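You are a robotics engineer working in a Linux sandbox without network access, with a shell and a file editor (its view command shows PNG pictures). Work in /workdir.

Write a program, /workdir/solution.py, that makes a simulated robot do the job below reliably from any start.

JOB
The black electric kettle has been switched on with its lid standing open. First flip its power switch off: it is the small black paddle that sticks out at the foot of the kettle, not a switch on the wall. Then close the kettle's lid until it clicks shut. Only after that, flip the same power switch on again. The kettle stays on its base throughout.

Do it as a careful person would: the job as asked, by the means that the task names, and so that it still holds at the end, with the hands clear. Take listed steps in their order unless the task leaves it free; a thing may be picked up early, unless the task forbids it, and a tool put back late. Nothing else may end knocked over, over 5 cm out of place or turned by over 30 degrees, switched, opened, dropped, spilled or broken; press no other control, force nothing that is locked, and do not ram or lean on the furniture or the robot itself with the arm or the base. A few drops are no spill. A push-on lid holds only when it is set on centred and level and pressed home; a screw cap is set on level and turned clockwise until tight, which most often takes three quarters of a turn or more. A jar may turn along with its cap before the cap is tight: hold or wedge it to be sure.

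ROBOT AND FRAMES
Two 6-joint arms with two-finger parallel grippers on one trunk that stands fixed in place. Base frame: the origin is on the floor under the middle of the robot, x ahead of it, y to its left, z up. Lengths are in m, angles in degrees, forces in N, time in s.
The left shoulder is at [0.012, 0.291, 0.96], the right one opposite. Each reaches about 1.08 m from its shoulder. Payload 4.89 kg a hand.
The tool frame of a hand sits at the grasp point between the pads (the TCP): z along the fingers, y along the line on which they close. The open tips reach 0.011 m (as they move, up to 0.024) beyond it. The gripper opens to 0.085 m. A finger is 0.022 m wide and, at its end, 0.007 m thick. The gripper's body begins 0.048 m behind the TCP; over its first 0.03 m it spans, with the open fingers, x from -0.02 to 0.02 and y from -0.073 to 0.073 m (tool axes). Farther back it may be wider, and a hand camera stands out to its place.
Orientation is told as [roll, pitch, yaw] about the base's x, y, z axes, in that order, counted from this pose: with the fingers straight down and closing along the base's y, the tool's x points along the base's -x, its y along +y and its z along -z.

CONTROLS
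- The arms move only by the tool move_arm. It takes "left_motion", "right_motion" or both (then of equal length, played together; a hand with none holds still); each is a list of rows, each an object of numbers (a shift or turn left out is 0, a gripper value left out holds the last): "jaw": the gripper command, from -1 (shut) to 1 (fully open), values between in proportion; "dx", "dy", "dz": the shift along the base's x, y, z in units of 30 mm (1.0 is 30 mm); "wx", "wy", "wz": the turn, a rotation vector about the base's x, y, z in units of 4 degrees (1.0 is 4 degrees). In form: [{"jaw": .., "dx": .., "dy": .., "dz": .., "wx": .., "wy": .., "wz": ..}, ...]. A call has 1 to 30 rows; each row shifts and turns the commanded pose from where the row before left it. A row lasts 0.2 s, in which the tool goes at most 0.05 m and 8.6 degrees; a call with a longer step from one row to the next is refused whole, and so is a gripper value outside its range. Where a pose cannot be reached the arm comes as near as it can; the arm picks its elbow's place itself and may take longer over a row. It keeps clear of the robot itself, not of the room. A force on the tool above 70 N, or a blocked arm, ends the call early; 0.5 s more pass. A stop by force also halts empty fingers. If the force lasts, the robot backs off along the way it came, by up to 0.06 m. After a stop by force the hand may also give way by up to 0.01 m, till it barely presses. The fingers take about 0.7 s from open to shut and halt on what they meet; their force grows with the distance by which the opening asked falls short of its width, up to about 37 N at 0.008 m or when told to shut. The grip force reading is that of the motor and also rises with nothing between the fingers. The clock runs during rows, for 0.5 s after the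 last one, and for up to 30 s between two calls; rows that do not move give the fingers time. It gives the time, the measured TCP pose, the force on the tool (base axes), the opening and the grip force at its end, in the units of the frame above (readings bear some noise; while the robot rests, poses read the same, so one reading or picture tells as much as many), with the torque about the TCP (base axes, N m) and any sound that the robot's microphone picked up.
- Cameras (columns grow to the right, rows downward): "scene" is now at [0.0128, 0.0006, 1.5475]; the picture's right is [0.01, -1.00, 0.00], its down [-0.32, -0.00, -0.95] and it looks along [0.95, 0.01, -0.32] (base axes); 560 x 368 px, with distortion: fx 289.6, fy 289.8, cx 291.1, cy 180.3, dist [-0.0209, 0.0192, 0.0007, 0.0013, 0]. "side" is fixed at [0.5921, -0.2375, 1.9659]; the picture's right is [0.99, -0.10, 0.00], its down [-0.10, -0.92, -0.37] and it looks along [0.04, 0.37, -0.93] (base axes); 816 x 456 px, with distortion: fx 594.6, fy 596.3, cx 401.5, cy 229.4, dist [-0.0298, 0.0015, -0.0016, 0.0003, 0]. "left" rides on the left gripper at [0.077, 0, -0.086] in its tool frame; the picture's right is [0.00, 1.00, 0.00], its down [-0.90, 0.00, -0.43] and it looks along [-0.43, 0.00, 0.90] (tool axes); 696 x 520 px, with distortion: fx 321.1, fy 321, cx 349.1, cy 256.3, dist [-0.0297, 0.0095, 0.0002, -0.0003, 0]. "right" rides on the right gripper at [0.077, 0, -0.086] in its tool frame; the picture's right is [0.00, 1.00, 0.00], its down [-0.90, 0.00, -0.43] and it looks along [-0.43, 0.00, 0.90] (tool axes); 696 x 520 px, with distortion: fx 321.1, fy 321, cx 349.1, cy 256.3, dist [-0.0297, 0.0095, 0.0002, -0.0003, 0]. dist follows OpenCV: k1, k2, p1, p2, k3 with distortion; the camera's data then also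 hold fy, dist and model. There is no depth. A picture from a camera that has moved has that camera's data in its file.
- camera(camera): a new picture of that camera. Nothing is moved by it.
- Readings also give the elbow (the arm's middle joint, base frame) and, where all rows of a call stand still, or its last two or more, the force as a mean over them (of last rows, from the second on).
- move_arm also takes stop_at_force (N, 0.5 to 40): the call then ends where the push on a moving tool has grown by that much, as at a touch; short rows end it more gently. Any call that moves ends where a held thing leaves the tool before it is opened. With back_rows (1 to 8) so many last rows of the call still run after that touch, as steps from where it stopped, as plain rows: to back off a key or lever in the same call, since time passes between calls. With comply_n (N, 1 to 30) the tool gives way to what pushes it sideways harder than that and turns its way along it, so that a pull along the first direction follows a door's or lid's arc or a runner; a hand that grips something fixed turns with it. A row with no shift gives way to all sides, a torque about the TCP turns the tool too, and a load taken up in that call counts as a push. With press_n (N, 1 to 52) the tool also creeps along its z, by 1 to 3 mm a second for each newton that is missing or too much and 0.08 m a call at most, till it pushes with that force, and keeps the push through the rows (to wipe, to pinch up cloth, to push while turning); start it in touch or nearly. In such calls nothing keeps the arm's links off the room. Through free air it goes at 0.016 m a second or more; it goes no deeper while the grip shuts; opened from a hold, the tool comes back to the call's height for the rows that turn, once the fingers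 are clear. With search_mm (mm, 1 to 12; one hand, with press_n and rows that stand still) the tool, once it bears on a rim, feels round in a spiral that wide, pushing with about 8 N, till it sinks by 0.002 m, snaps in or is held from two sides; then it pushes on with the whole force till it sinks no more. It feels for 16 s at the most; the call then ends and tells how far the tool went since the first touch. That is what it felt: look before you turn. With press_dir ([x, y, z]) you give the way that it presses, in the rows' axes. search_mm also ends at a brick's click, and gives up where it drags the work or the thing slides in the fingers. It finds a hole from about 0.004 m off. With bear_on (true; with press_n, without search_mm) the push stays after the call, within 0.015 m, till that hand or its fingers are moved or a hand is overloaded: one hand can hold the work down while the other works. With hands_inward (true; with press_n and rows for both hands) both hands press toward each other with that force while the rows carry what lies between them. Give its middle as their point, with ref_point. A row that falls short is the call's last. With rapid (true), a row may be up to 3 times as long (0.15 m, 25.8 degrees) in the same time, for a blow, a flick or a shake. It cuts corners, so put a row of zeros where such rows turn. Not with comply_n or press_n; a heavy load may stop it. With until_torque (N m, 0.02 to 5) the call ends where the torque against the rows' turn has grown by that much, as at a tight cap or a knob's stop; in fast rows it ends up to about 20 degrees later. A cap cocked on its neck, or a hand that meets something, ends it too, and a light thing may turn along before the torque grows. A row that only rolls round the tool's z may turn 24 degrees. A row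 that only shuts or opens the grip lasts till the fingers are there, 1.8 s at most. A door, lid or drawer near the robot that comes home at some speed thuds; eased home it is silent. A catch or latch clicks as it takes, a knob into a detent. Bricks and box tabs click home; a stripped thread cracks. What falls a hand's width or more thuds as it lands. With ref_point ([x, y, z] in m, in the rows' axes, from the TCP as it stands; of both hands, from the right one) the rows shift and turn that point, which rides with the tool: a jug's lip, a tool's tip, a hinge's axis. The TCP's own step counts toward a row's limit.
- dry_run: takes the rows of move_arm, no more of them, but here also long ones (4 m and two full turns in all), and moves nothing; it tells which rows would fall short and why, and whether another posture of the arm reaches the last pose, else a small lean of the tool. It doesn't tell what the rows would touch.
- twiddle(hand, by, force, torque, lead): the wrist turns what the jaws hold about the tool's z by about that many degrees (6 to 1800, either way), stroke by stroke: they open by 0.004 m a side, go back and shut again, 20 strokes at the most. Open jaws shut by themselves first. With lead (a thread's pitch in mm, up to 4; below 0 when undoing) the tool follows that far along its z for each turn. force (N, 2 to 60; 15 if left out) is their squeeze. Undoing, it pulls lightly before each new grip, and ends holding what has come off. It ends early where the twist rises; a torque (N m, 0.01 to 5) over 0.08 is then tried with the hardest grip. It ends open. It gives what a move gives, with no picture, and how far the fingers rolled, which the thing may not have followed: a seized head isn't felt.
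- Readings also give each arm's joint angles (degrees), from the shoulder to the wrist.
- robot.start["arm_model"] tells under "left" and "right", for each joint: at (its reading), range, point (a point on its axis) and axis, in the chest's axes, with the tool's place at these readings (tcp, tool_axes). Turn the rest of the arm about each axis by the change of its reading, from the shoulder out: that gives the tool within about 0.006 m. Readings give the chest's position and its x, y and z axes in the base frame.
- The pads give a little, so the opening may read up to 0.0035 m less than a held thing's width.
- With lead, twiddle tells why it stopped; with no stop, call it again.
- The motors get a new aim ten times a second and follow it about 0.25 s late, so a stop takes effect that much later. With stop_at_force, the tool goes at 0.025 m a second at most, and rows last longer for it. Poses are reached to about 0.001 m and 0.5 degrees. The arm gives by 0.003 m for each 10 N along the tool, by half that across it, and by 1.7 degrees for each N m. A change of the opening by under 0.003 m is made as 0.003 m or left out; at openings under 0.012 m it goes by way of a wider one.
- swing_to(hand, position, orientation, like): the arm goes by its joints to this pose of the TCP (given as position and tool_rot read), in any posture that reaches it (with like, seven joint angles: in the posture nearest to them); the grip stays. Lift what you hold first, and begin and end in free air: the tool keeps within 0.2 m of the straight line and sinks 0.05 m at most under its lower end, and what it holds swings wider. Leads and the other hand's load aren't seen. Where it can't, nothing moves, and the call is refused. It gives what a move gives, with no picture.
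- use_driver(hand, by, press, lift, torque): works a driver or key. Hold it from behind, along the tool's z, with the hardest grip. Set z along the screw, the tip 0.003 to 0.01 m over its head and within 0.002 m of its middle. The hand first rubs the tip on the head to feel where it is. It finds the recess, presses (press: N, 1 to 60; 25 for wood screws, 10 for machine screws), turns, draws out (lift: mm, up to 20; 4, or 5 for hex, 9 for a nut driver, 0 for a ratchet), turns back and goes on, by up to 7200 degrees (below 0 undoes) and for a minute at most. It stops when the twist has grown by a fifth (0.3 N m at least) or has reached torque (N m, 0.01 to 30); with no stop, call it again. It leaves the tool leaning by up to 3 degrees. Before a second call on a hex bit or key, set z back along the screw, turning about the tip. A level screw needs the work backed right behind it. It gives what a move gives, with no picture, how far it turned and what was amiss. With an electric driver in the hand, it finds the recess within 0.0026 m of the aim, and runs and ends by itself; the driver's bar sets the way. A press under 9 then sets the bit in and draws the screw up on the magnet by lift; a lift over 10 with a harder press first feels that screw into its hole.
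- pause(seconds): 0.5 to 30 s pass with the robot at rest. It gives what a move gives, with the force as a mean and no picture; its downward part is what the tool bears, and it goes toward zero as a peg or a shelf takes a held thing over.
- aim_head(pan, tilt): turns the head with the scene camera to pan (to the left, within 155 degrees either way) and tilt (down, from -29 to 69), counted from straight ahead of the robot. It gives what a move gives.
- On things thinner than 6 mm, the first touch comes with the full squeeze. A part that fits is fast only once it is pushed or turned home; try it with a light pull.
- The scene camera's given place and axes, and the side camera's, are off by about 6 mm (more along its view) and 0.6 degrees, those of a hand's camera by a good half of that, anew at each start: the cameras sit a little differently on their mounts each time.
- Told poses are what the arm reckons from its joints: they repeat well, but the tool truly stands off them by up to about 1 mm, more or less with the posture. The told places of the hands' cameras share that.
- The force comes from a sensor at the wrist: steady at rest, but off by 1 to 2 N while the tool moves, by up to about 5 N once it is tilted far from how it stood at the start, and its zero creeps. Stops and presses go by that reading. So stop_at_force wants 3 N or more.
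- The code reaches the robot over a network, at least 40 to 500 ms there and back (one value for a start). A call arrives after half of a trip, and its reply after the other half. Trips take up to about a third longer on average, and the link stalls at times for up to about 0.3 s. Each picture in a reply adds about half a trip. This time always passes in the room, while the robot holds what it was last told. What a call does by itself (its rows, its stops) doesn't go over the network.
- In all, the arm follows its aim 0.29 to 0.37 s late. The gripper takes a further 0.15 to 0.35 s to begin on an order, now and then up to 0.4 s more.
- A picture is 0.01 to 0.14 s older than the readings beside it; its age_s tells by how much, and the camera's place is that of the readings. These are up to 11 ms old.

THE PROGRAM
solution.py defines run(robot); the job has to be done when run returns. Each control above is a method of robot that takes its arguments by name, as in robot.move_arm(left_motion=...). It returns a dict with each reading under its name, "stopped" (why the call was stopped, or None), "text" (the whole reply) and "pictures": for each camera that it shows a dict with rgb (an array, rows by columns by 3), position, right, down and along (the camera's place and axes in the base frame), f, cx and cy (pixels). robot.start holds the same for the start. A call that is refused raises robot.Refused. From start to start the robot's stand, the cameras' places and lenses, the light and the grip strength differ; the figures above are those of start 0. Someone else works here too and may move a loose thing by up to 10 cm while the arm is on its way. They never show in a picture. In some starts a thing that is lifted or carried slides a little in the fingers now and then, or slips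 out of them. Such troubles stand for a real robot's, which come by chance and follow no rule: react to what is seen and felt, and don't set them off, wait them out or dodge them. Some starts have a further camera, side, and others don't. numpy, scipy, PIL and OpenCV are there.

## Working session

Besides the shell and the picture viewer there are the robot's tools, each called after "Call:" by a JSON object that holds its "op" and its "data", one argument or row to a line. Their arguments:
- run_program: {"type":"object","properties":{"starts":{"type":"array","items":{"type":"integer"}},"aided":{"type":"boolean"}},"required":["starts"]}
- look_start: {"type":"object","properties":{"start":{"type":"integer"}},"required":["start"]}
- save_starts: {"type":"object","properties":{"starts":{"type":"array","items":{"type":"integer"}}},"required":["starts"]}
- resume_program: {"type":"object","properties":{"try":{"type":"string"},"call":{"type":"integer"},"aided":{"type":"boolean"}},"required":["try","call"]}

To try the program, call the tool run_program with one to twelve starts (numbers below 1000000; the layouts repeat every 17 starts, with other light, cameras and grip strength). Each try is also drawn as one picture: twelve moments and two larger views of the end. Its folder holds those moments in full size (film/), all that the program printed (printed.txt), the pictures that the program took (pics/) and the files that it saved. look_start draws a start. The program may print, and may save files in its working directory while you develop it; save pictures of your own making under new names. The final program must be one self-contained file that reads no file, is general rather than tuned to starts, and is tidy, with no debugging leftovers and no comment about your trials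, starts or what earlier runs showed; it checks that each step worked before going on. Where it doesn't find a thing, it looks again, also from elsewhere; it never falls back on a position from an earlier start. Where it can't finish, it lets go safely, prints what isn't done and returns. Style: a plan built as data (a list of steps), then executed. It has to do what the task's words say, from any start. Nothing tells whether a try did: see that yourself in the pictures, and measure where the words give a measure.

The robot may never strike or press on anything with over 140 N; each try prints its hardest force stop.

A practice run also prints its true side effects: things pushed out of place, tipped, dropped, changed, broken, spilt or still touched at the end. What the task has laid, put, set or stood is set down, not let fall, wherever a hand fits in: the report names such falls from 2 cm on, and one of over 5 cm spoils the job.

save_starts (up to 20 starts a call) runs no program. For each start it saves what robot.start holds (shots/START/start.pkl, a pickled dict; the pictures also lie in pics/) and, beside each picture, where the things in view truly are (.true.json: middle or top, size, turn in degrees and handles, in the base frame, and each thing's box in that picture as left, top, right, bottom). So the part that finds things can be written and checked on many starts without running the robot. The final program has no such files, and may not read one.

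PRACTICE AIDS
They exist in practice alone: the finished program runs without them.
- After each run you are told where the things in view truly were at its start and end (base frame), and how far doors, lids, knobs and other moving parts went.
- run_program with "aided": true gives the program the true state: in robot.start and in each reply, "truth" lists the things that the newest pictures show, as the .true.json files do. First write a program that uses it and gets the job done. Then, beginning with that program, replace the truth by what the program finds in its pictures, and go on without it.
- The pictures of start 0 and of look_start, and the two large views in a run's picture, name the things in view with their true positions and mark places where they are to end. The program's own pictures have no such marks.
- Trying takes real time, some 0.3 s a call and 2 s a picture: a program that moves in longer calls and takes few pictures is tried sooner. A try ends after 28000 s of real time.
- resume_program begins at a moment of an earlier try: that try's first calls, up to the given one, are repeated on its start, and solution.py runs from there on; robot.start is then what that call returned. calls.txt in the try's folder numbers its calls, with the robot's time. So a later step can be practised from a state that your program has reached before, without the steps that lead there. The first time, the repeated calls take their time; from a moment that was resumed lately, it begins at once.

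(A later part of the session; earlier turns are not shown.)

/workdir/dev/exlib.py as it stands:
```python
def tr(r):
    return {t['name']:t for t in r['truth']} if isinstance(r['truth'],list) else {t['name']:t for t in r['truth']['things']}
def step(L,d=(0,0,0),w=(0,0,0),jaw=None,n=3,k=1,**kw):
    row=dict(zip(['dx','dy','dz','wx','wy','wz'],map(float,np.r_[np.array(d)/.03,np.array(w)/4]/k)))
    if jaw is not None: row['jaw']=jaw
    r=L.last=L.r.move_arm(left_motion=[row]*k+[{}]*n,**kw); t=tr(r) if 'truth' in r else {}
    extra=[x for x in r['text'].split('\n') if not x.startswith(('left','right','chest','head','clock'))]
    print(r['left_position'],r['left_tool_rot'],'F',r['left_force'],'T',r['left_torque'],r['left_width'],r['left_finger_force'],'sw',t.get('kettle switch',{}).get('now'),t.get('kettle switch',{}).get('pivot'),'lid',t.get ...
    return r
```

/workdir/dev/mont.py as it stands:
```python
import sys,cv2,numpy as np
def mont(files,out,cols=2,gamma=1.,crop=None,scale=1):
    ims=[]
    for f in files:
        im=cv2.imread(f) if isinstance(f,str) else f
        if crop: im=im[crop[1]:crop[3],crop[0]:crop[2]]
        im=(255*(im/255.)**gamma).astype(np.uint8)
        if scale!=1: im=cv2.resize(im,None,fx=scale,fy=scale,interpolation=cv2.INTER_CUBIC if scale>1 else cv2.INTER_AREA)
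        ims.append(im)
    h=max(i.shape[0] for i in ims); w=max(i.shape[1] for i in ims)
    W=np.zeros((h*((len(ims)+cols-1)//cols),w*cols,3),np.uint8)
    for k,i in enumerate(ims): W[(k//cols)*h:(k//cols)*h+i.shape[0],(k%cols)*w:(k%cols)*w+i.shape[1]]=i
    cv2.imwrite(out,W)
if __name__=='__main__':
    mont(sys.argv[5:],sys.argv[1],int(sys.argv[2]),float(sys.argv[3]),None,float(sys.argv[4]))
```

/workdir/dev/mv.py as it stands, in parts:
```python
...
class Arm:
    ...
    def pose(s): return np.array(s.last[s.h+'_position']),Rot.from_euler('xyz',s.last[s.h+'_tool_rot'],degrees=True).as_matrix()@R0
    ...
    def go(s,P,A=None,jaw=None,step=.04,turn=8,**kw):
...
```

Call:
{"op": "run_program", "data": {
  "starts": [1,2],
  "aided": true
}}

```text
start 1: the program ran to its end; ended at 100 s after 61 calls; force stops 0; side effects: none; picture: runs/008_start1/film.png
truly, at the start (base frame, m): kettle switch middle [0.754, 0.024, 0.94], turned to 14.0 degrees (shut 0.0, open 14.0); kettle lid middle [0.753, -0.074, 1.183], turned to 81.9 degrees (shut 0.0, open 82.0); espresso machine power button middle [0.676, -0.311, 1.162], slid to -0.0 (shut 0.0, open 0.003); espresso machine single shot button middle [0.676, -0.353, 1.162], slid to -0.0 (shut 0.0, open 0.003); espresso machine double shot button middle [0.676, -0.395, 1.162], slid to -0.0 (shut 0.0, open 0.003)
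truly, at the end (base frame, m): kettle switch middle [0.752, 0.023, 0.949], turned to 0.0 degrees (shut 0.0, open 14.0); kettle lid middle [0.803, -0.074, 1.125], turned to -0.0 degrees (shut 0.0, open 82.0); electric kettle middle [0.776, -0.073, 1.024], turned -180.0 degrees; wooden canister lid middle [0.8, 0.418, 1.034], turned -90.0 degrees; espresso machine plug middle [1.02, 0.146, 1.166], turned -90.0 degrees; kettle plug middle [1.02, 0.072, 1.166], turned -90.0 degrees; espresso machine socket switch middle [1.029, 0.146, 1.204], turned to 14.0 degrees (shut 0.0, open 14.0); kettle socket switch middle [1.029, 0.072, 1.204], turned to 14.0 degrees (shut 0.0, open 14.0); kettle base middle [0.805, -0.078, 0.921], turned 90.0 degrees; glass cupboard lower left flap middle [0.728, 0.19, 1.599], turned to 0.0 degrees (shut 0.0, open 88.0); brew head clamp lever middle [0.755, -0.263, 1.182], turned to 0.0 degrees (shut 0.0, open 80.0); espresso machine double shot button middle [0.676, -0.395, 1.162], slid to -0.0 (shut 0.0, open 0.003); kettle cord middle [0.97, 0.051, 0.974]; espresso machine single shot button middle [0.676, -0.353, 1.162], slid to -0.0 (shut 0.0, open 0.003); orange canister middle [0.8, 0.418, 0.971], turned -76.0 degrees; espresso machine power button middle [0.676, -0.311, 1.162], slid to -0.0 (shut 0.0, open 0.003)
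truly, parts that move: kettle switch turns from 0 (shut) to 14 (open) degrees: 14 at the start, 0 to 14 on the way, 0 at the end; kettle lid turns from 0 (shut) to 82 (open) degrees: 81.9 at the start, -0 to 81.9 on the way, -0 at the end; espresso machine power button slides from 0 (shut) to 3 (open) mm: -0 at the start, -0 to -0 on the way, -0 at the end; espresso machine single shot button slides from 0 (shut) to 3 (open) mm: -0 at the start, -0 to -0 on the way, -0 at the end; espresso machine double shot button slides from 0 (shut) to 3 (open) mm: -0 at the start, -0 to -0 on the way, -0 at the end; air fryer left temperature dial turns from 0 (shut) to 240 (open) degrees: 160 at the start, 160 to 160 on the way, 160 at the end; glass cupboard lower left flap turns from 0 (shut) to 88 (open) degrees: 0 at the start, 0 to 0 on the way, 0 at the end; brew head clamp lever turns from 0 (shut) to 80 (open) degrees: 0 at the start, 0 to 0 on the way, 0 at the end
.4, -44.2, 0.3] F [0.9, -1.2, 8.5] T [-0.03, -0.15, 0.11] 0.0513 0.5 sw 0.0 [0.772, -0.01, 0.949] lid 2.1 [0.745, -0.074, 1.125] [] []
[0.8013, -0.0736, 1.1572] [-0.5, -44.3, 0.4] F [1.3, -1.2, 11.2] T [-0.04, -0.2, 0.11] 0.0513 0.1 sw 0.0 [0.772, -0.01, 0.949] lid 1.9 [0.745, -0.073, 1.125] [] []
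[0.8014, -0.0735, 1.1557] [-0.5, -44.2, 0.4] F [-0.9, -1.2, 10.3] T [-0.06, -0.23, 0.1] 0.0513 0.8 sw 0.0 [0.772, -0.01, 0.949] lid 0.4 [0.745, -0.074, 1.125] ['heard: click'] []
[0.8015, -0.0734, 1.1794] [0.1, -43.7, 0.0] F [-1.8, -0.6, -0.2] T [0.06, -0.19, 0.07] 0.0508 0.1 sw 0.0 [0.772, -0.01, 0.949] lid -0.0 [0.745, -0.074, 1.125] [] []
[0.7017, -0.0733, 1.1994] [0.1, -43.7, 0.0] F [-1.0, -0.6, -0.4] T [0.06, -0.13, 0.07] 0.0508 0.0 sw 0.0 [0.772, -0.01, 0.949] lid -0.0 [0.745, -0.074, 1.125] [] []
71.7 [0.575, -0.0743, 1.177] F [-1.3, -0.6, -0.2] 0.0849 sw 0.0 [0.772, -0.01, 0.949] lid -0.0 []
74.8 [0.6656, 0.093, 1.201] F [-0.5, 0.3, -1.9] 0.0849 sw 0.0 [0.772, -0.01, 0.949] lid -0.0 []
77.2 [0.7247, 0.0713, 1.0799] F [0.1, 0.1, -1.1] 0.0849 sw 0.0 [0.772, -0.01, 0.949] lid -0.0 []
79.6 [0.7392, 0.0467, 1.0045] F [0.1, 0.4, -0.9] 0.0849 sw 0.0 [0.772, -0.01, 0.949] lid -0.0 []
81.5 [0.7425, 0.04, 0.9864] F [0.1, 0.5, -0.5] 0.0467 sw 0.0 [0.772, -0.01, 0.949] lid -0.0 []
84.0 [0.7492, 0.0314, 0.9581] F [-0.2, 0.4, -0.7] 0.0467 sw 0.0 [0.772, -0.01, 0.949] lid -0.0 []
[0.7492, 0.0314, 0.9581] [0.1, -21.0, -59.9] F [-0.1, 0.3, -0.8] T [-0.05, -0.03, 0.01] 0.0299 0.2 sw 0.0 [0.772, -0.01, 0.949] lid -0.0 [0.745, -0.074, 1.125] [] []
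[0.7494, 0.0316, 0.9582] [0.2, -20.9, -59.8] F [1.2, 1.0, -0.7] T [-0.06, 0.0, 0.01] 0.0255 30.7 sw 0.0 [0.772, -0.01, 0.949] lid -0.0 [0.745, -0.074, 1.125] [] []
[0.7485, 0.0321, 0.9469] [0.1, -35.0, -59.8] F [-0.2, 1.4, -1.2] T [-0.06, -0.25, 0.05] 0.0255 31.0 sw 13.5 [0.772, -0.01, 0.949] lid -0.0 [0.746, -0.074, 1.125] ['heard: click'] []
[0.7484, 0.0321, 0.9469] [0.1, -35.0, -59.8] F [-0.2, -0.2, -1.2] T [-0.04, -0.09, 0.05] 0.0467 0.0 sw 14.0 [0.772, -0.01, 0.949] lid -0.0 [0.745, -0.074, 1.125] [] []
95.3 [0.7333, 0.0562, 0.988] F [-0.3, 0.2, -1.9] 0.0467 sw 0.0 [0.772, -0.01, 0.949] lid -0.0 ['heard: click']
96.8 [0.7288, 0.0669, 1.004] F [0.0, 0.2, -1.8] 0.0851 sw 0.0 [0.772, -0.01, 0.949] lid -0.0 []
99.7 [0.6411, 0.1214, 1.2151] F [-0.5, 0.1, -1.6] 0.0851 sw 0.0 [0.772, -0.01, 0.949] lid -0.0 []
moved kettle switch [0.754, 0.024, 0.94] [0.752, 0.023, 0.949]
moved kettle lid [0.753, -0.074, 1.183] [0.803, -0.074, 1.125]

start 2: the program ran to its end; ended at 110 s after 64 calls; force stops 0; side effects: none; picture: runs/008_start2/film.png
truly, at the start (base frame, m): kettle switch middle [0.804, 0.024, 0.94], turned to 14.0 degrees (shut 0.0, open 14.0); kettle lid middle [0.803, -0.074, 1.183], turned to 81.9 degrees (shut 0.0, open 82.0); espresso machine power button middle [0.726, -0.311, 1.162], slid to -0.0 (shut 0.0, open 0.003)
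truly, at the end (base frame, m): kettle switch middle [0.803, 0.024, 0.949], turned to 0.0 degrees (shut 0.0, open 14.0); kettle lid middle [0.853, -0.074, 1.125], turned to -0.0 degrees (shut 0.0, open 82.0); electric kettle middle [0.826, -0.073, 1.024], turned -180.0 degrees; wooden canister lid middle [0.85, 0.418, 1.034], turned -90.0 degrees; espresso machine plug middle [1.07, 0.146, 1.166], turned -90.0 degrees; kettle plug middle [1.07, 0.072, 1.166], turned -90.0 degrees; espresso machine socket switch middle [1.079, 0.146, 1.204], turned to 14.0 degrees (shut 0.0, open 14.0); kettle socket switch middle [1.079, 0.072, 1.204], turned to 14.0 degrees (shut 0.0, open 14.0); kettle base middle [0.855, -0.078, 0.921], turned 90.0 degrees; glass cupboard lower left flap middle [0.778, 0.19, 1.599], turned to 0.0 degrees (shut 0.0, open 88.0); brew head clamp lever middle [0.805, -0.263, 1.182], turned to 0.0 degrees (shut 0.0, open 80.0); kettle cord middle [1.02, 0.051, 0.974]; orange canister middle [0.85, 0.418, 0.971], turned -76.0 degrees; espresso machine power button middle [0.726, -0.311, 1.162], slid to -0.0 (shut 0.0, open 0.003)
truly, parts that move: kettle switch turns from 0 (shut) to 14 (open) degrees: 14 at the start, 0 to 14 on the way, 0 at the end; kettle lid turns from 0 (shut) to 82 (open) degrees: 81.9 at the start, -0 to 81.9 on the way, -0 at the end; espresso machine power button slides from 0 (shut) to 3 (open) mm: -0 at the start, -0 to -0 on the way, -0 at the end; brew head clamp lever turns from 0 (shut) to 80 (open) degrees: 0 at the start, 0 to 0 on the way, 0 at the end; espresso machine single shot button slides from 0 (shut) to 3 (open) mm: -0 at the start, -0 to -0 on the way, -0 at the end; brew head seal slides from 0 (shut)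 to 12 (open) mm: 0 at the start, 0 to 0 on the way, 0 at the end; espresso machine double shot button slides from 0 (shut) to 3 (open) mm: -0 at the start, -0 to -0 on the way, -0 at the end; espresso machine socket switch turns from 0 (shut) to 14 (open) degrees: 14 at the start, 14 to 14 on the way, 14 at the end
] F [1.6, -1.8, 14.2] T [0.11, -0.29, 0.16] 0.0516 1.5 sw 0.0 [0.822, -0.01, 0.949] lid 2.0 [0.795, -0.073, 1.125] [] []
[0.8516, -0.0727, 1.1556] [-0.8, -44.6, 0.5] F [1.0, -0.6, 16.6] T [0.15, -0.29, 0.15] 0.0516 1.6 sw 0.0 [0.822, -0.01, 0.949] lid 1.9 [0.795, -0.073, 1.125] [] []
[0.8517, -0.0727, 1.1534] [-0.9, -44.6, 0.5] F [1.6, -1.2, 16.4] T [0.12, -0.24, 0.14] 0.0516 1.5 sw 0.0 [0.822, -0.01, 0.949] lid -0.0 [0.795, -0.073, 1.125] ['heard: click'] []
[0.8518, -0.0726, 1.1734] [-0.4, -43.7, 0.0] F [-0.7, -1.4, 0.8] T [0.19, -0.11, 0.11] 0.0508 0.1 sw 0.0 [0.822, -0.01, 0.949] lid -0.0 [0.795, -0.073, 1.125] [] []
[0.7519, -0.073, 1.1932] [-0.4, -43.7, 0.0] F [-0.1, -1.6, 0.5] T [0.21, -0.08, 0.13] 0.0508 0.0 sw 0.0 [0.822, -0.01, 0.949] lid -0.0 [0.795, -0.073, 1.125] [] []
80.3 [0.6249, -0.0731, 1.1775] F [-0.5, -1.5, 1.1] 0.0848 sw 0.0 [0.822, -0.01, 0.949] lid -0.0 []
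83.7 [0.7152, 0.0935, 1.2008] F [-0.8, -1.0, -0.7] 0.0848 sw 0.0 [0.822, -0.01, 0.949] lid -0.0 []
86.3 [0.7752, 0.0714, 1.0789] F [-0.1, -0.4, 0.0] 0.0848 sw 0.0 [0.822, -0.01, 0.949] lid -0.0 []
88.5 [0.7892, 0.0467, 1.0056] F [-0.1, -0.4, 0.3] 0.0848 sw 0.0 [0.822, -0.01, 0.949] lid -0.0 []
90.6 [0.7928, 0.0404, 0.9864] F [-0.2, -0.1, -0.3] 0.0467 sw 0.0 [0.822, -0.01, 0.949] lid -0.0 []
93.3 [0.7981, 0.0315, 0.9584] F [0.0, -0.1, 0.0] 0.0467 sw 0.0 [0.822, -0.01, 0.949] lid -0.0 []
[0.7981, 0.0315, 0.9585] [0.0, -20.8, -59.9] F [-0.5, -0.3, 0.0] T [0.08, -0.11, 0.02] 0.03 0.1 sw 0.0 [0.822, -0.01, 0.949] lid -0.0 [0.795, -0.073, 1.125] [] []
[0.7982, 0.0317, 0.9585] [0.0, -20.8, -59.9] F [-0.3, 0.3, 1.2] T [-0.01, 0.16, -0.11] 0.0259 32.1 sw 0.0 [0.822, -0.01, 0.949] lid -0.0 [0.795, -0.073, 1.125] [] []
[0.7976, 0.0326, 0.9463] [0.0, -34.9, -60.0] F [-0.3, -0.4, 0.0] T [0.22, -0.1, -0.01] 0.0259 32.2 sw 14.0 [0.822, -0.01, 0.949] lid -0.0 [0.795, -0.073, 1.125] ['heard: click'] []
[0.7976, 0.0326, 0.9463] [0.0, -34.9, -60.0] F [-0.3, -0.3, -0.1] T [0.09, -0.11, 0.01] 0.0467 0.1 sw 14.0 [0.822, -0.01, 0.949] lid -0.0 [0.795, -0.073, 1.125] [] []
105.0 [0.7834, 0.0573, 0.9873] F [-0.6, -0.3, -0.7] 0.0467 sw 0.0 [0.822, -0.01, 0.949] lid -0.0 ['heard: click']
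106.6 [0.7775, 0.0671, 1.0042] F [-0.3, -0.7, -1.1] 0.0848 sw 0.0 [0.822, -0.01, 0.949] lid -0.0 []
109.6 [0.6908, 0.1224, 1.2159] F [-0.7, -0.9, -0.4] 0.0848 sw 0.0 [0.822, -0.01, 0.949] lid -0.0 []
moved kettle switch [0.804, 0.024, 0.94] [0.803, 0.024, 0.949]
moved kettle lid [0.803, -0.074, 1.183] [0.853, -0.074, 1.125]
```

```bash
cd /workdir; tail -12 runs/008_start1/calls.txt; sed -n 1,30p runs/008_start1/printed.txt | cut -c1-170; cat > dev/ex6.py <<'E'
def run(robot):
    L=Arm(robot,'left')
    for i in range(12):
        r=robot.pause(seconds=.5); t=tr(r); print(r['clock'],t['kettle switch']['now'],[x for x in r['text'].split('\n') if 'heard' in x])
    r=robot.camera(camera='left'); print(r['truth'])
E
cat dev/mv.py dev/exlib.py dev/ex6.py > solution.py; python3 - <<'E'
import pickle,sys
sys.path.insert(0,'dev')
from mont import mont
s=pickle.load(open('runs/008_start1/shots.pkl','rb'))
print([x['tag'] for x in s])
mont([x['cam']['rgb'][:,:,::-1] for x in s],'pics/m3.png',5,.7,None,.5)
E
```

```text
50 81.5 s move_arm
51 84.0 s move_arm
52 84.2 s camera
53 86.4 s move_arm
54 88.7 s move_arm
55 91.6 s move_arm
56 93.6 s move_arm
57 95.3 s move_arm
58 96.8 s move_arm
59 97.0 s camera
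60 99.7 s move_arm
61 100.0 s camera
4.2 [0.4497, 0.2202, 1.25] F [-0.7, -0.7, -0.5] 0.0851 sw 14.0 [0.773, -0.009, 0.949] lid 81.9 []
7.2 [0.4701, 0.0194, 1.2005] F [-1.0, -0.5, -0.1] 0.0851 sw 14.0 [0.773, -0.009, 0.949] lid 81.9 []
9.7 [0.5605, 0.0237, 1.0964] F [-0.8, -0.8, -0.6] 0.0851 sw 14.0 [0.773, -0.009, 0.949] lid 81.9 []
12.9 [0.6536, 0.1668, 1.1277] F [-0.6, 0.3, -1.8] 0.0851 sw 14.0 [0.773, -0.009, 0.949] lid 81.9 []
15.2 [0.7114, 0.0975, 1.0534] F [-0.1, 0.6, -1.8] 0.0851 sw 14.0 [0.773, -0.009, 0.949] lid 81.9 []
17.6 [0.7348, 0.0583, 0.9876] F [-0.3, 0.1, -1.5] 0.0851 sw 14.0 [0.773, -0.009, 0.949] lid 81.9 []
19.4 [0.7397, 0.0475, 0.9706] F [-0.3, 0.3, -1.6] 0.0471 sw 14.0 [0.773, -0.009, 0.949] lid 81.9 []
21.9 [0.7488, 0.0331, 0.9468] F [0.1, 0.2, -1.3] 0.0471 sw 14.0 [0.773, -0.009, 0.949] lid 81.9 []
[0.7488, 0.0331, 0.9469] [0.2, -34.6, -60.0] F [0.2, 0.7, -1.8] T [-0.2, -0.06, -0.02] 0.0304 0.1 sw 14.0 [0.773, -0.009, 0.949] lid 81.9 [0.745, -0.073, 1.125] [] []
[0.7491, 0.0334, 0.947] [0.3, -34.6, -60.0] F [0.9, 2.4, -0.7] T [-0.16, -0.15, -0.01] 0.0255 31.0 sw 14.0 [0.773, -0.01, 0.949] lid 81.9 [0.745, -0.074, 1.125] [] []
[0.7492, 0.0326, 0.9586] [0.1, -20.9, -59.9] F [1.5, 0.1, -1.9] T [-0.08, 0.13, 0.07] 0.0255 30.6 sw 0.1 [0.772, -0.01, 0.949] lid 81.9 [0.745, -0.073, 1.125] ['heard: cl
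[0.7492, 0.0325, 0.9587] [0.1, -20.9, -59.9] F [0.0, -0.1, -1.2] T [-0.04, -0.04, 0.01] 0.0467 0.0 sw 0.0 [0.772, -0.01, 0.949] lid 81.9 [0.745, -0.074, 1.125] [] []
33.3 [0.7399, 0.0479, 1.0051] F [0.1, 0.5, -1.4] 0.0467 sw 0.0 [0.772, -0.01, 0.949] lid 81.9 []
34.8 [0.7368, 0.0536, 1.0242] F [0.0, 0.0, -0.8] 0.0849 sw 0.0 [0.772, -0.01, 0.949] lid 81.9 []
37.5 [0.665, 0.0931, 1.201] F [-0.7, 0.0, -1.8] 0.0849 sw 0.0 [0.772, -0.01, 0.949] lid 81.9 []
40.6 [0.5751, -0.0746, 1.1769] F [-1.7, -1.1, -1.0] 0.0849 sw 0.0 [0.772, -0.01, 0.949] lid 81.9 []
42.8 [0.6209, -0.0735, 1.2077] F [-2.0, -1.0, -1.1] 0.0508 sw 0.0 [0.772, -0.01, 0.949] lid 81.9 []
45.0 [0.7009, -0.0745, 1.2076] F [-2.1, -0.8, -1.0] 0.0508 sw 0.0 [0.772, -0.01, 0.949] lid 81.9 []
50.7 [0.8016, -0.0742, 1.1729] F [-1.3, -0.5, -0.5] 0.0508 sw 0.0 [0.772, -0.01, 0.949] lid 2.9 []
53.6 [0.8014, -0.0737, 1.1588] F [-1.0, -0.8, 1.1] 0.0508 sw 0.0 [0.772, -0.01, 0.949] lid 2.8 ['stopped in row 10 (left hand): the force on the tool changed']
[0.8014, -0.0737, 1.1588] [0.0, -43.7, 0.0] F [-0.6, -1.0, 1.1] T [0.06, -0.12, 0.11] 0.0508 0.1 sw 0.0 [0.772, -0.01, 0.949] lid 2.8 [0.745, -0.074, 1.125] [] []
[0.8013, -0.0736, 1.1584] [-0.2, -43.9, 0.2] F [0.0, -0.7, 3.6] T [-0.05, -0.14, 0.11] 0.0508 0.6 sw 0.0 [0.772, -0.01, 0.949] lid 2.5 [0.745, -0.074, 1.125] [] []
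[0.8012, -0.0736, 1.1579] [-0.3, -44.0, 0.3] F [0.4, -1.1, 5.7] T [-0.03, -0.13, 0.13] 0.0513 0.9 sw 0.0 [0.772, -0.01, 0.949] lid 2.4 [0.745, -0.074, 1.125] [] []
[0.8011, -0.0735, 1.1577] [-0.3, -44.1, 0.3] F [0.8, -1.3, 7.2] T [-0.04, -0.13, 0.13] 0.0513 0.6 sw 0.0 [0.772, -0.01, 0.949] lid 2.3 [0.745, -0.074, 1.125] [] []
[0.8011, -0.0735, 1.1575] [-0.4, -44.2, 0.3] F [0.9, -1.2, 8.5] T [-0.03, -0.15, 0.11] 0.0513 0.5 sw 0.0 [0.772, -0.01, 0.949] lid 2.1 [0.745, -0.074, 1.125] [] []
[0.8013, -0.0736, 1.1572] [-0.5, -44.3, 0.4] F [1.3, -1.2, 11.2] T [-0.04, -0.2, 0.11] 0.0513 0.1 sw 0.0 [0.772, -0.01, 0.949] lid 1.9 [0.745, -0.073, 1.125] [] []
[0.8014, -0.0735, 1.1557] [-0.5, -44.2, 0.4] F [-0.9, -1.2, 10.3] T [-0.06, -0.23, 0.1] 0.0513 0.8 sw 0.0 [0.772, -0.01, 0.949] lid 0.4 [0.745, -0.074, 1.125] ['heard: cl
[0.8015, -0.0734, 1.1794] [0.1, -43.7, 0.0] F [-1.8, -0.6, -0.2] T [0.06, -0.19, 0.07] 0.0508 0.1 sw 0.0 [0.772, -0.01, 0.949] lid -0.0 [0.745, -0.074, 1.125] [] []
[0.7017, -0.0733, 1.1994] [0.1, -43.7, 0.0] F [-1.0, -0.6, -0.4] T [0.06, -0.13, 0.07] 0.0508 0.0 sw 0.0 [0.772, -0.01, 0.949] lid -0.0 [0.745, -0.074, 1.125] [] []
71.7 [0.575, -0.0743, 1.177] F [-1.3, -0.6, -0.2] 0.0849 sw 0.0 [0.772, -0.01, 0.949] lid -0.0 []
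['s1', 's2', 'k1', 'k2', 'off_far', 'off_near', 'off_at', 'off_after', 'lid_side', 'lid_front', 'lid_near', 'shut_front', 'shut_side', 'on_far', 'on_near', 'on_at', 'on_after', 'end']
```

View /workdir/pics/m3.png

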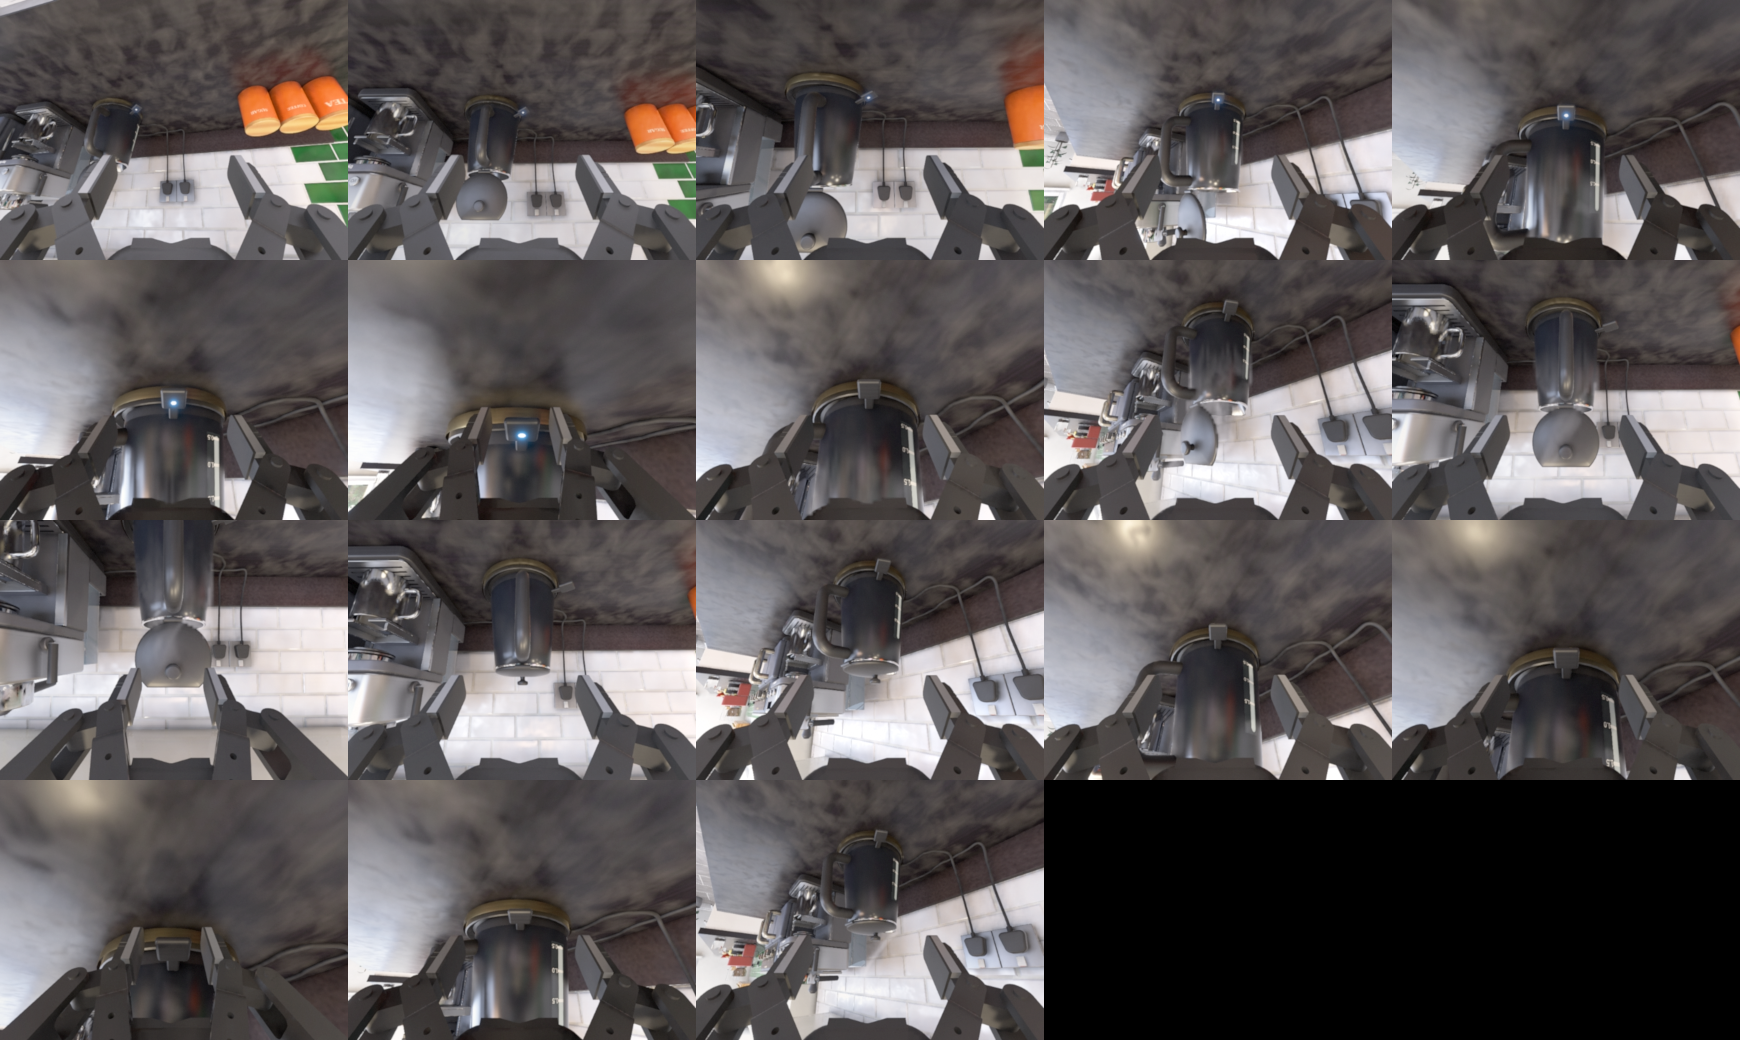

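Call:
{"op": "resume_program", "data": {
  "try": "008_start1",
  "call": 56,
  "aided": true
}}

```text
start 1: the program ran to its end; ended at 110 s after 13 calls; force stops 0; side effects: none; picture: runs/009_start1/film.png
truly, at the start (base frame, m): kettle switch middle [0.754, 0.024, 0.94], turned to 14.0 degrees (shut 0.0, open 14.0); kettle lid middle [0.753, -0.074, 1.183], turned to 81.9 degrees (shut 0.0, open 82.0); espresso machine power button middle [0.676, -0.311, 1.162], slid to -0.0 (shut 0.0, open 0.003); espresso machine single shot button middle [0.676, -0.353, 1.162], slid to -0.0 (shut 0.0, open 0.003); espresso machine double shot button middle [0.676, -0.395, 1.162], slid to -0.0 (shut 0.0, open 0.003)
truly, at the end (base frame, m): kettle switch middle [0.752, 0.023, 0.949], turned to 0.0 degrees (shut 0.0, open 14.0); kettle lid middle [0.803, -0.074, 1.125], turned to -0.0 degrees (shut 0.0, open 82.0); electric kettle middle [0.776, -0.073, 1.024], turned -180.0 degrees; kettle base middle [0.805, -0.078, 0.921], turned 90.0 degrees; kettle cord middle [0.97, 0.051, 0.974]; espresso machine cord middle [0.998, -0.017, 0.949]; kettle plug middle [1.02, 0.072, 1.166], turned -90.0 degrees; espresso machine plug middle [1.02, 0.146, 1.166], turned -90.0 degrees; brew head clamp lever middle [0.755, -0.263, 1.182], turned to 0.0 degrees (shut 0.0, open 80.0); steel frothing jug middle [0.736, -0.333, 0.993], turned -90.0 degrees; orange canister middle [0.8, 0.418, 0.971], turned -76.0 degrees; wooden canister lid middle [0.8, 0.418, 1.034], turned -90.0 degrees; espresso machine middle [0.825, -0.353, 1.062], turned -90.0 degrees; espresso machine power button middle [0.676, -0.311, 1.162], slid to -0.0 (shut 0.0, open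 0.003); espresso machine double shot button middle [0.676, -0.395, 1.162], slid to -0.0 (shut 0.0, open 0.003); brew head seal middle [0.74, -0.353, 1.103], slid to 0.0 (shut 0.0, open 0.012)
truly, parts that move: kettle switch turns from 0 (shut) to 14 (open) degrees: 14 at the start, 0 to 14 on the way, 0 at the end; kettle lid turns from 0 (shut) to 82 (open) degrees: 81.9 at the start, -0 to 81.9 on the way, -0 at the end; espresso machine power button slides from 0 (shut) to 3 (open) mm: -0 at the start, -0 to -0 on the way, -0 at the end; espresso machine single shot button slides from 0 (shut) to 3 (open) mm: -0 at the start, -0 to -0 on the way, -0 at the end; espresso machine double shot button slides from 0 (shut) to 3 (open) mm: -0 at the start, -0 to -0 on the way, -0 at the end; air fryer left temperature dial turns from 0 (shut) to 240 (open) degrees: 160 at the start, 160 to 160 on the way, 160 at the end; glass cupboard lower left flap turns from 0 (shut) to 88 (open) degrees: 0 at the start, 0 to 0 on the way, 0 at the end; brew head clamp lever turns from 0 (shut) to 80 (open) degrees: 0 at the start, 0 to 0 on the way, 0 at the end
ns', 'axis': [0.01, -1.0, 0.0], 'pivot': [0.745, -0.074, 1.125], 'now': -0.0, 'shut_open': [0.0, 82.0]}, {'name': 'electric kettle', 'centre': [0.776, -0.073, 1.024], 'size': [0.219, 0.156, 0.196], 'yaw': -180.0, 'tilt': 0, 'foot_top_z': [0.925, 1.123], 'handles': [[0.682, -0.074, 1.039]]}, {'name': 'kettle base', 'centre': [0.805, -0.078, 0.921], 'size': [0.179, 0.179, 0.023], 'yaw': 90.0, 'tilt': 0, 'foot_top_z': [0.91, 0.933]}, {'name': 'kettle cord', 'centre': [0.97, 0.051, 0.974], 'corners': [[1.018, 0.072, 1.128], [0.967, 0.078, 0.914], [0.888, -0.04, 0.917], [0.895, -0.042, 0.916]], 'top_z': 1.135}, {'name': 'espresso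 machine cord', 'centre': [0.998, -0.017, 0.949], 'corners': [[0.999, -0.306, 0.915], [1.018, 0.146, 1.128], [0.984, 0.151, 0.917], [0.975, -0.303, 0.928]], 'top_z': 1.135}, {'name': 'kettle plug', 'centre': [1.02, 0.072, 1.166], 'size': [0.045, 0.046, 0.024], 'yaw': -90.0, 'tilt': 90, 'foot_top_z': [1.143, 1.189]}, {'name': 'espresso machine plug', 'centre': [1.02, 0.146, 1.166], 'size': [0.045, 0.046, 0.024], 'yaw': -90.0, 'tilt': 90, 'foot_top_z': [1.143, 1.189]}, {'name': 'brew head clamp lever', 'centre': [0.755, -0.263, 1.182], 'handles': [[0.755, -0.261, 1.205]], 'moves': 'turns', 'axis': [0.0, -1.0, 0.0], 'pivot': [0.755, -0.268, 1.16], 'now': 0.0, 'shut_open': [0.0, 80.0]}, {'name': 'steel frothing jug', 'centre': [0.736, -0.333, 0.993], 'size': [0.12, 0.08, 0.098], 'yaw': -90.0, 'tilt': 0, 'foot_top_z': [0.944, 1.042], 'handles': [[0.736, -0.281, 0.998]]}, {'name': 'orange canister', 'centre': [0.8, 0.418, 0.971], 'size': [0.094, 0.094, 0.122], 'yaw': -76.0, 'tilt': 0, 'foot_top_z': [0.91, 1.032]}, {'name': 'wooden canister lid', 'centre': [0.8, 0.418, 1.034], 'size': [0.096, 0.096, 0.017], 'yaw': -90.0, 'tilt': 0, 'foot_top_z': [1.026, 1.043]}, {'name': 'espresso machine', 'centre': [0.825, -0.353, 1.062], 'size': [0.158, 0.3, 0.305], 'yaw': -90.0, 'tilt': 0, 'foot_top_z': [0.91, 1.215]}, {'name': 'espresso machine power button', 'centre': [0.676, -0.311, 1.162], 'handles': [[0.673, -0.311, 1.162]], 'moves': 'slides', 'axis': [1.0, 0.0, 0.0], 'now': -0.0, 'shut_open': [0.0, 0.003]}, {'name': 'espresso machine double shot button', 'centre': [0.676, -0.395, 1.162], 'handles': [[0.673, -0.395, 1.162]], 'moves': 'slides', 'axis': [1.0, 0.0, 0.0], 'now': -0.0, 'shut_open': [0.0, 0.003]}, {'name': 'brew head seal', 'centre': [0.74, -0.353, 1.103], 'moves': 'slides',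 'axis': [0.0, 0.0, -1.0], 'now': 0.0, 'shut_open': [0.0, 0.012]}]
```

```bash
cd /workdir; head -12 runs/009_start1/printed.txt | cut -c1-170; tail -12 runs/008_start2/calls.txt; python3 - <<'E'
import pickle,sys
sys.path.insert(0,'dev')
from mont import mont
ims=[]
for d in ('008_start1','008_start2'):
    s={x['tag']:x for x in pickle.load(open(f'runs/{d}/shots.pkl','rb'))}
    ims+=[s[t]['cam']['rgb'][:,:,::-1] for t in ('k2','shut_side','end')]
mont(ims,'pics/m3.png',3,.7,(230,70,520,400),2)
E
```

```text
94.9 0.0 ['heard: click']
96.2 0.0 []
97.5 0.0 []
98.8 0.0 []
100.0 0.0 []
101.3 0.0 []
102.7 0.0 []
103.9 0.0 []
105.2 0.0 []
106.5 0.0 []
107.8 0.0 []
109.1 0.0 []
53 90.6 s move_arm
54 93.3 s move_arm
55 93.7 s camera
56 96.0 s move_arm
57 98.1 s move_arm
58 101.1 s move_arm
59 103.3 s move_arm
60 105.0 s move_arm
61 106.6 s move_arm
62 106.9 s camera
63 109.6 s move_arm
64 109.9 s camera
```

View /workdir/pics/m3.png

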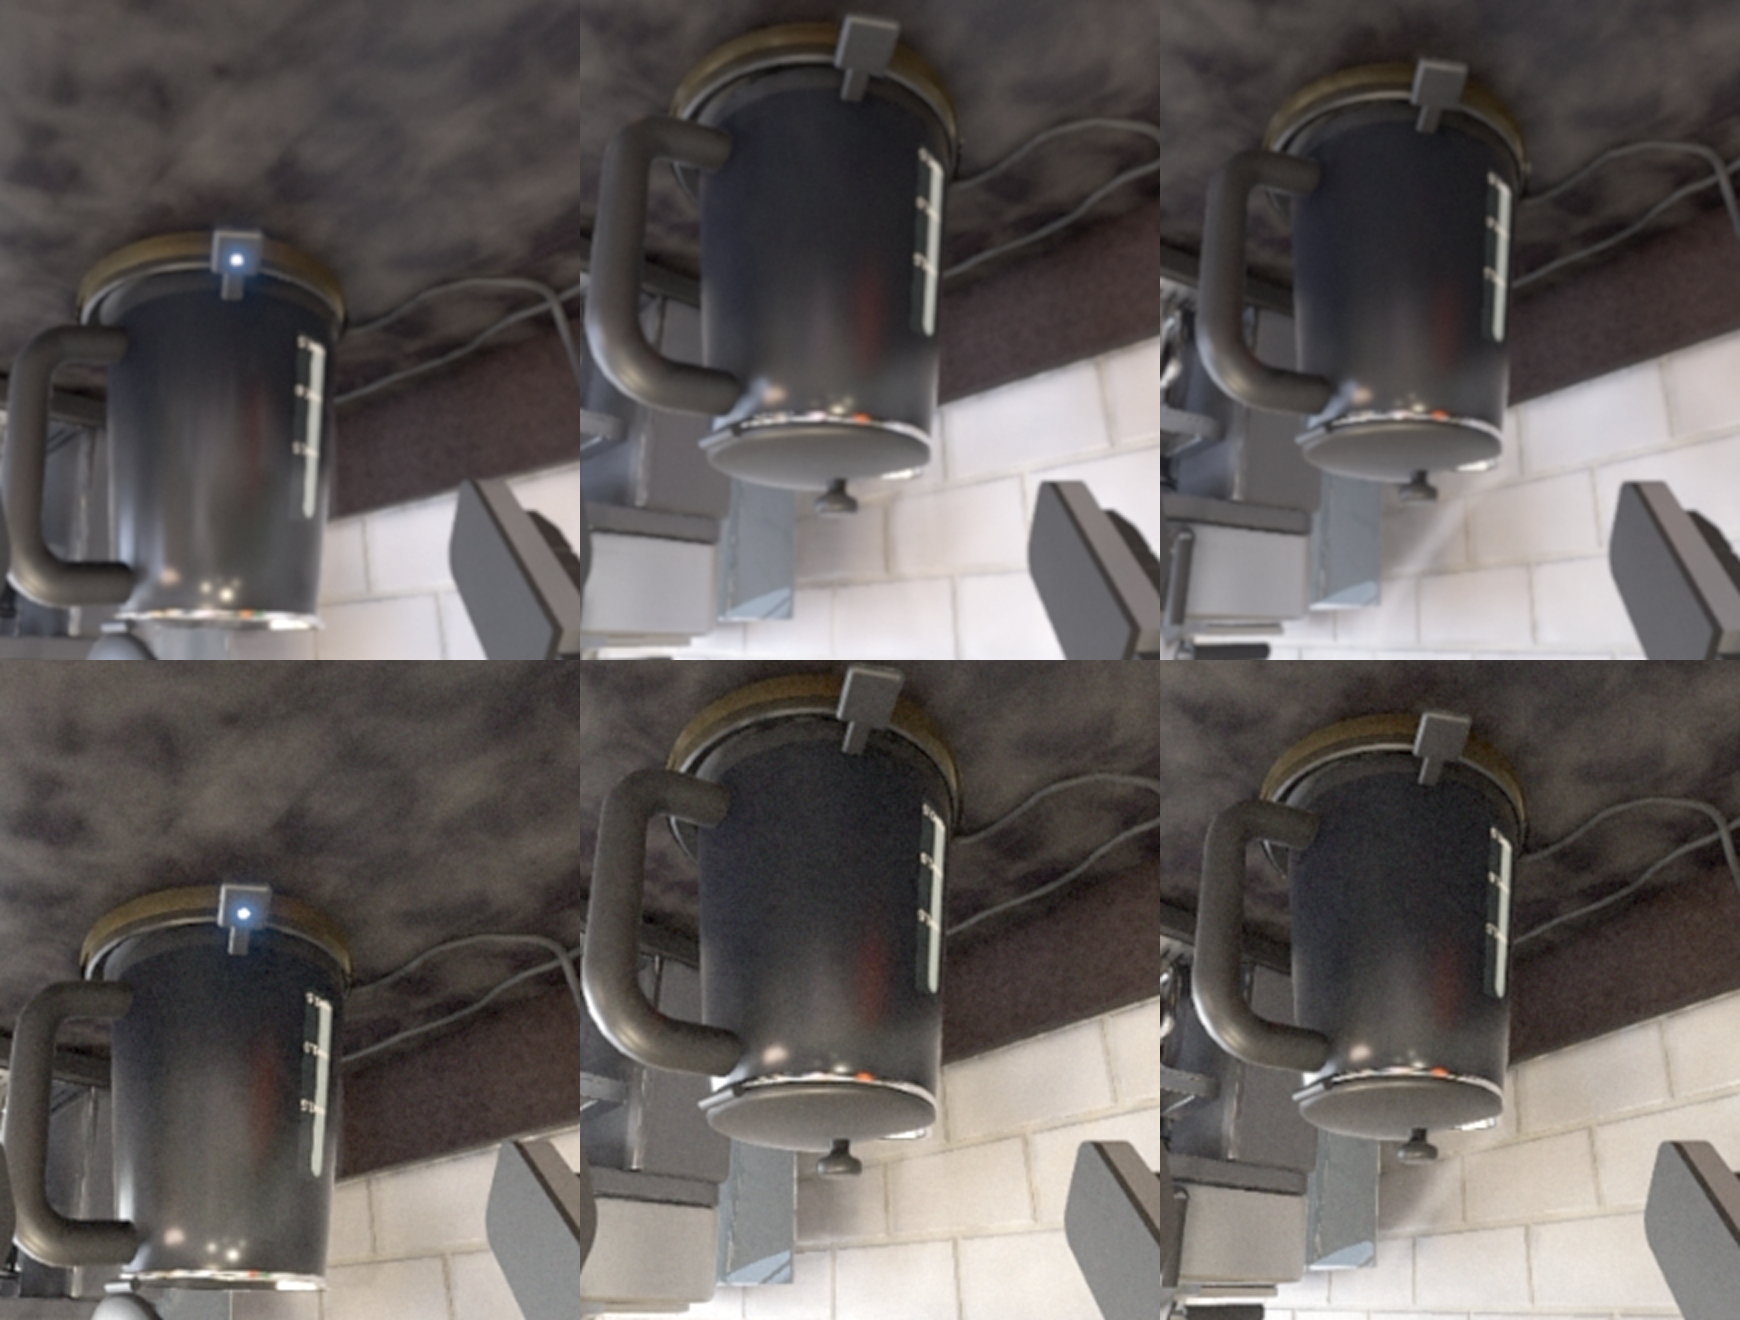

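```bash
cd /workdir; cat > dev/ex7.py <<'E'
Z=np.array([0,0,1.])
def run(robot):
    L=Arm(robot,'left')
    L.last=robot.pause(seconds=.5)
    u=np.array([-.5,.866,0]); ax=np.cross(u,Z); pv=np.array(tr(L.last)['kettle switch']['pivot'])
    P0,A0=L.pose()
    for wait in (0,30,60,120,300):
        for i in range(wait//30): L.last=robot.pause(seconds=30)
        step(L,jaw=-1,n=0)
        r=step(L,w=-ax*14,k=4,n=0,ref_point=list(pv-L.pose()[0])); t0=r['clock']
        r=step(L,jaw=.1,n=0)
        while tr(r)['kettle switch']['now']>7 and r['clock']-t0<200:
            r=robot.pause(seconds=.5 if r['clock']-t0<20 else 3)
        print('WAIT',wait,'on at',t0,'stayed on for',r['clock']-t0)
        L.last=r; L.go(P0,A0)
E
cat dev/mv.py dev/exlib.py dev/ex7.py > solution.py
```

```text
(no output)
```

Call:
{"op": "resume_program", "data": {
  "try": "008_start1",
  "call": 52,
  "aided": true
}}

```text
start 1: the program ran to its end; ended at 659 s after 52 calls; force stops 0; side effects: none; picture: runs/010_start1/film.png
truly, at the start (base frame, m): kettle switch middle [0.754, 0.024, 0.94], turned to 14.0 degrees (shut 0.0, open 14.0); kettle lid middle [0.753, -0.074, 1.183], turned to 81.9 degrees (shut 0.0, open 82.0); espresso machine power button middle [0.676, -0.311, 1.162], slid to -0.0 (shut 0.0, open 0.003); espresso machine single shot button middle [0.676, -0.353, 1.162], slid to -0.0 (shut 0.0, open 0.003); espresso machine double shot button middle [0.676, -0.395, 1.162], slid to -0.0 (shut 0.0, open 0.003)
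truly, at the end (base frame, m): kettle switch middle [0.753, 0.023, 0.948], turned to 0.0 degrees (shut 0.0, open 14.0); kettle lid middle [0.804, -0.074, 1.125], turned to -0.0 degrees (shut 0.0, open 82.0); electric kettle middle [0.776, -0.074, 1.024], turned 180.0 degrees; kettle base middle [0.805, -0.078, 0.921], turned 90.0 degrees; kettle cord middle [0.97, 0.051, 0.974]; espresso machine cord middle [0.998, -0.017, 0.949]; kettle plug middle [1.02, 0.072, 1.166], turned -90.0 degrees; espresso machine plug middle [1.02, 0.146, 1.166], turned -90.0 degrees; brew head clamp lever middle [0.755, -0.263, 1.182], turned to 0.0 degrees (shut 0.0, open 80.0); steel frothing jug middle [0.736, -0.333, 0.993], turned -90.0 degrees; orange canister middle [0.8, 0.418, 0.971], turned -76.0 degrees; wooden canister lid middle [0.8, 0.418, 1.034], turned -90.0 degrees; espresso machine power button middle [0.676, -0.311, 1.162], slid to -0.0 (shut 0.0, open 0.003); espresso machine middle [0.825, -0.353, 1.062], turned -90.0 degrees; brew head seal middle [0.74, -0.353, 1.103], slid to 0.0 (shut 0.0, open 0.012); espresso machine double shot button middle [0.676, -0.395, 1.162], slid to -0.0 (shut 0.0, open 0.003)
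truly, parts that move: kettle switch turns from 0 (shut) to 14 (open) degrees: 14 at the start, 0 to 14 on the way, 0 at the end; kettle lid turns from 0 (shut) to 82 (open) degrees: 81.9 at the start, -0 to 81.9 on the way, -0 at the end; espresso machine power button slides from 0 (shut) to 3 (open) mm: -0 at the start, -0 to -0 on the way, -0 at the end; espresso machine single shot button slides from 0 (shut) to 3 (open) mm: -0 at the start, -0 to -0 on the way, -0 at the end; espresso machine double shot button slides from 0 (shut) to 3 (open) mm: -0 at the start, -0 to -0 on the way, -0 at the end; air fryer left temperature dial turns from 0 (shut) to 240 (open) degrees: 160 at the start, 160 to 160 on the way, 160 at the end; glass cupboard lower left flap turns from 0 (shut) to 88 (open) degrees: 0 at the start, 0 to 0 on the way, 0 at the end; brew head clamp lever turns from 0 (shut) to 80 (open) degrees: 0 at the start, 0 to 0 on the way, 0 at the end
3, -1.4] T [-0.12, -0.06, 0.0] 0.0467 0.1 sw 14.0 [0.772, -0.011, 0.948] lid -0.0 [0.745, -0.074, 1.125] [] []
WAIT 30 on at 129.2 stayed on for 4.0
go [0.7489 0.0316 0.9579] -> [0.7482, 0.0321, 0.9582] [-0.3, -20.9, -59.7] F [-0.1, 0.2, -1.0] q [15.1, 35.3, 0.0, 77.0, 127.3, 75.2, -42.7] w 0.0467 None [] []
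[0.7482, 0.0319, 0.9582] [-0.3, -21.0, -59.7] F [-1.5, 0.5, -0.3] T [-0.1, -0.02, -0.03] 0.0255 31.1 sw 0.0 [0.772, -0.011, 0.948] lid -0.0 [0.745, -0.074, 1.125] [] []
[0.7485, 0.0324, 0.9462] [0.1, -34.9, -60.1] F [-1.5, 0.3, 0.8] T [0.01, -0.11, 0.0] 0.0255 30.7 sw 14.0 [0.772, -0.011, 0.948] lid -0.0 [0.745, -0.073, 1.125] ['heard: click'] []
[0.7485, 0.0324, 0.9461] [0.1, -34.9, -60.1] F [-0.2, 0.4, -0.8] T [-0.08, -0.07, 0.01] 0.0465 0.1 sw 14.0 [0.772, -0.011, 0.948] lid -0.0 [0.746, -0.074, 1.125] [] []
WAIT 60 on at 199.5 stayed on for 4.199999999999989
go [0.7489 0.0316 0.9579] -> [0.7487, 0.0326, 0.9574] [-0.2, -20.7, -59.9] F [0.5, 0.1, -1.3] q [15.1, 35.4, 0.0, 76.8, 127.1, 75.4, -43.0] w 0.0467 None [] []
[0.7486, 0.0323, 0.9574] [-0.2, -20.7, -59.9] F [0.8, -1.1, -1.5] T [0.08, -0.11, 0.08] 0.0255 30.2 sw 0.1 [0.772, -0.011, 0.948] lid -0.0 [0.746, -0.074, 1.125] [] []
[0.7483, 0.0327, 0.9458] [-0.2, -35.2, -60.0] F [1.3, 0.6, -0.5] T [-0.42, -0.17, -0.21] 0.0255 30.9 sw 13.3 [0.772, -0.011, 0.948] lid -0.0 [0.746, -0.074, 1.125] ['heard: click'] []
[0.7482, 0.0325, 0.9458] [0.1, -34.7, -60.1] F [-0.4, 0.0, -1.7] T [-0.1, -0.13, 0.06] 0.0467 0.1 sw 14.0 [0.772, -0.011, 0.948] lid -0.0 [0.746, -0.074, 1.125] [] []
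WAIT 120 on at 331.6 stayed on for 5.2999999999999545
go [0.7489 0.0316 0.9579] -> [0.7494, 0.0316, 0.9571] [0.1, -21.1, -59.7] F [0.3, 0.1, -1.2] q [15.1, 35.4, 0.0, 77.1, 127.9, 75.4, -42.5] w 0.0467 None [] []
[0.749, 0.0314, 0.9572] [0.1, -21.2, -59.8] F [0.1, -0.1, -0.6] T [-0.05, 0.07, -0.12] 0.026 31.6 sw 0.1 [0.772, -0.011, 0.948] lid -0.0 [0.746, -0.074, 1.125] [] []
[0.7489, 0.0322, 0.9461] [-0.3, -35.4, -60.0] F [-3.0, 0.2, -0.1] T [-0.29, -0.19, -0.11] 0.0255 30.6 sw 13.1 [0.772, -0.011, 0.948] lid -0.0 [0.746, -0.074, 1.125] ['heard: click'] []
[0.749, 0.0321, 0.9458] [0.0, -34.9, -59.6] F [0.1, 0.4, -1.1] T [-0.11, -0.05, 0.0] 0.0467 0.0 sw 14.0 [0.772, -0.011, 0.948] lid -0.0 [0.746, -0.074, 1.125] [] []
WAIT 300 on at 650.1 stayed on for 7.899999999999977
go [0.7489 0.0316 0.9579] -> [0.7489, 0.0319, 0.9575] [0.0, -20.9, -59.6] F [-0.2, 0.4, -0.6] q [15.2, 35.3, 0.0, 77.1, 127.6, 75.5, -42.5] w 0.0467 None [] []
```

```bash
cd /workdir; d=$(ls -d runs/*_start1* | tail -1); echo $d; grep WAIT $d/printed.txt | cut -c1-200
```

```text
runs/010_start1
WAIT 0 on at 89.0 stayed on for 4.099999999999994
WAIT 30 on at 129.2 stayed on for 4.0
WAIT 60 on at 199.5 stayed on for 4.199999999999989
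WAIT 120 on at 331.6 stayed on for 5.2999999999999545
WAIT 300 on at 650.1 stayed on for 7.899999999999977
```

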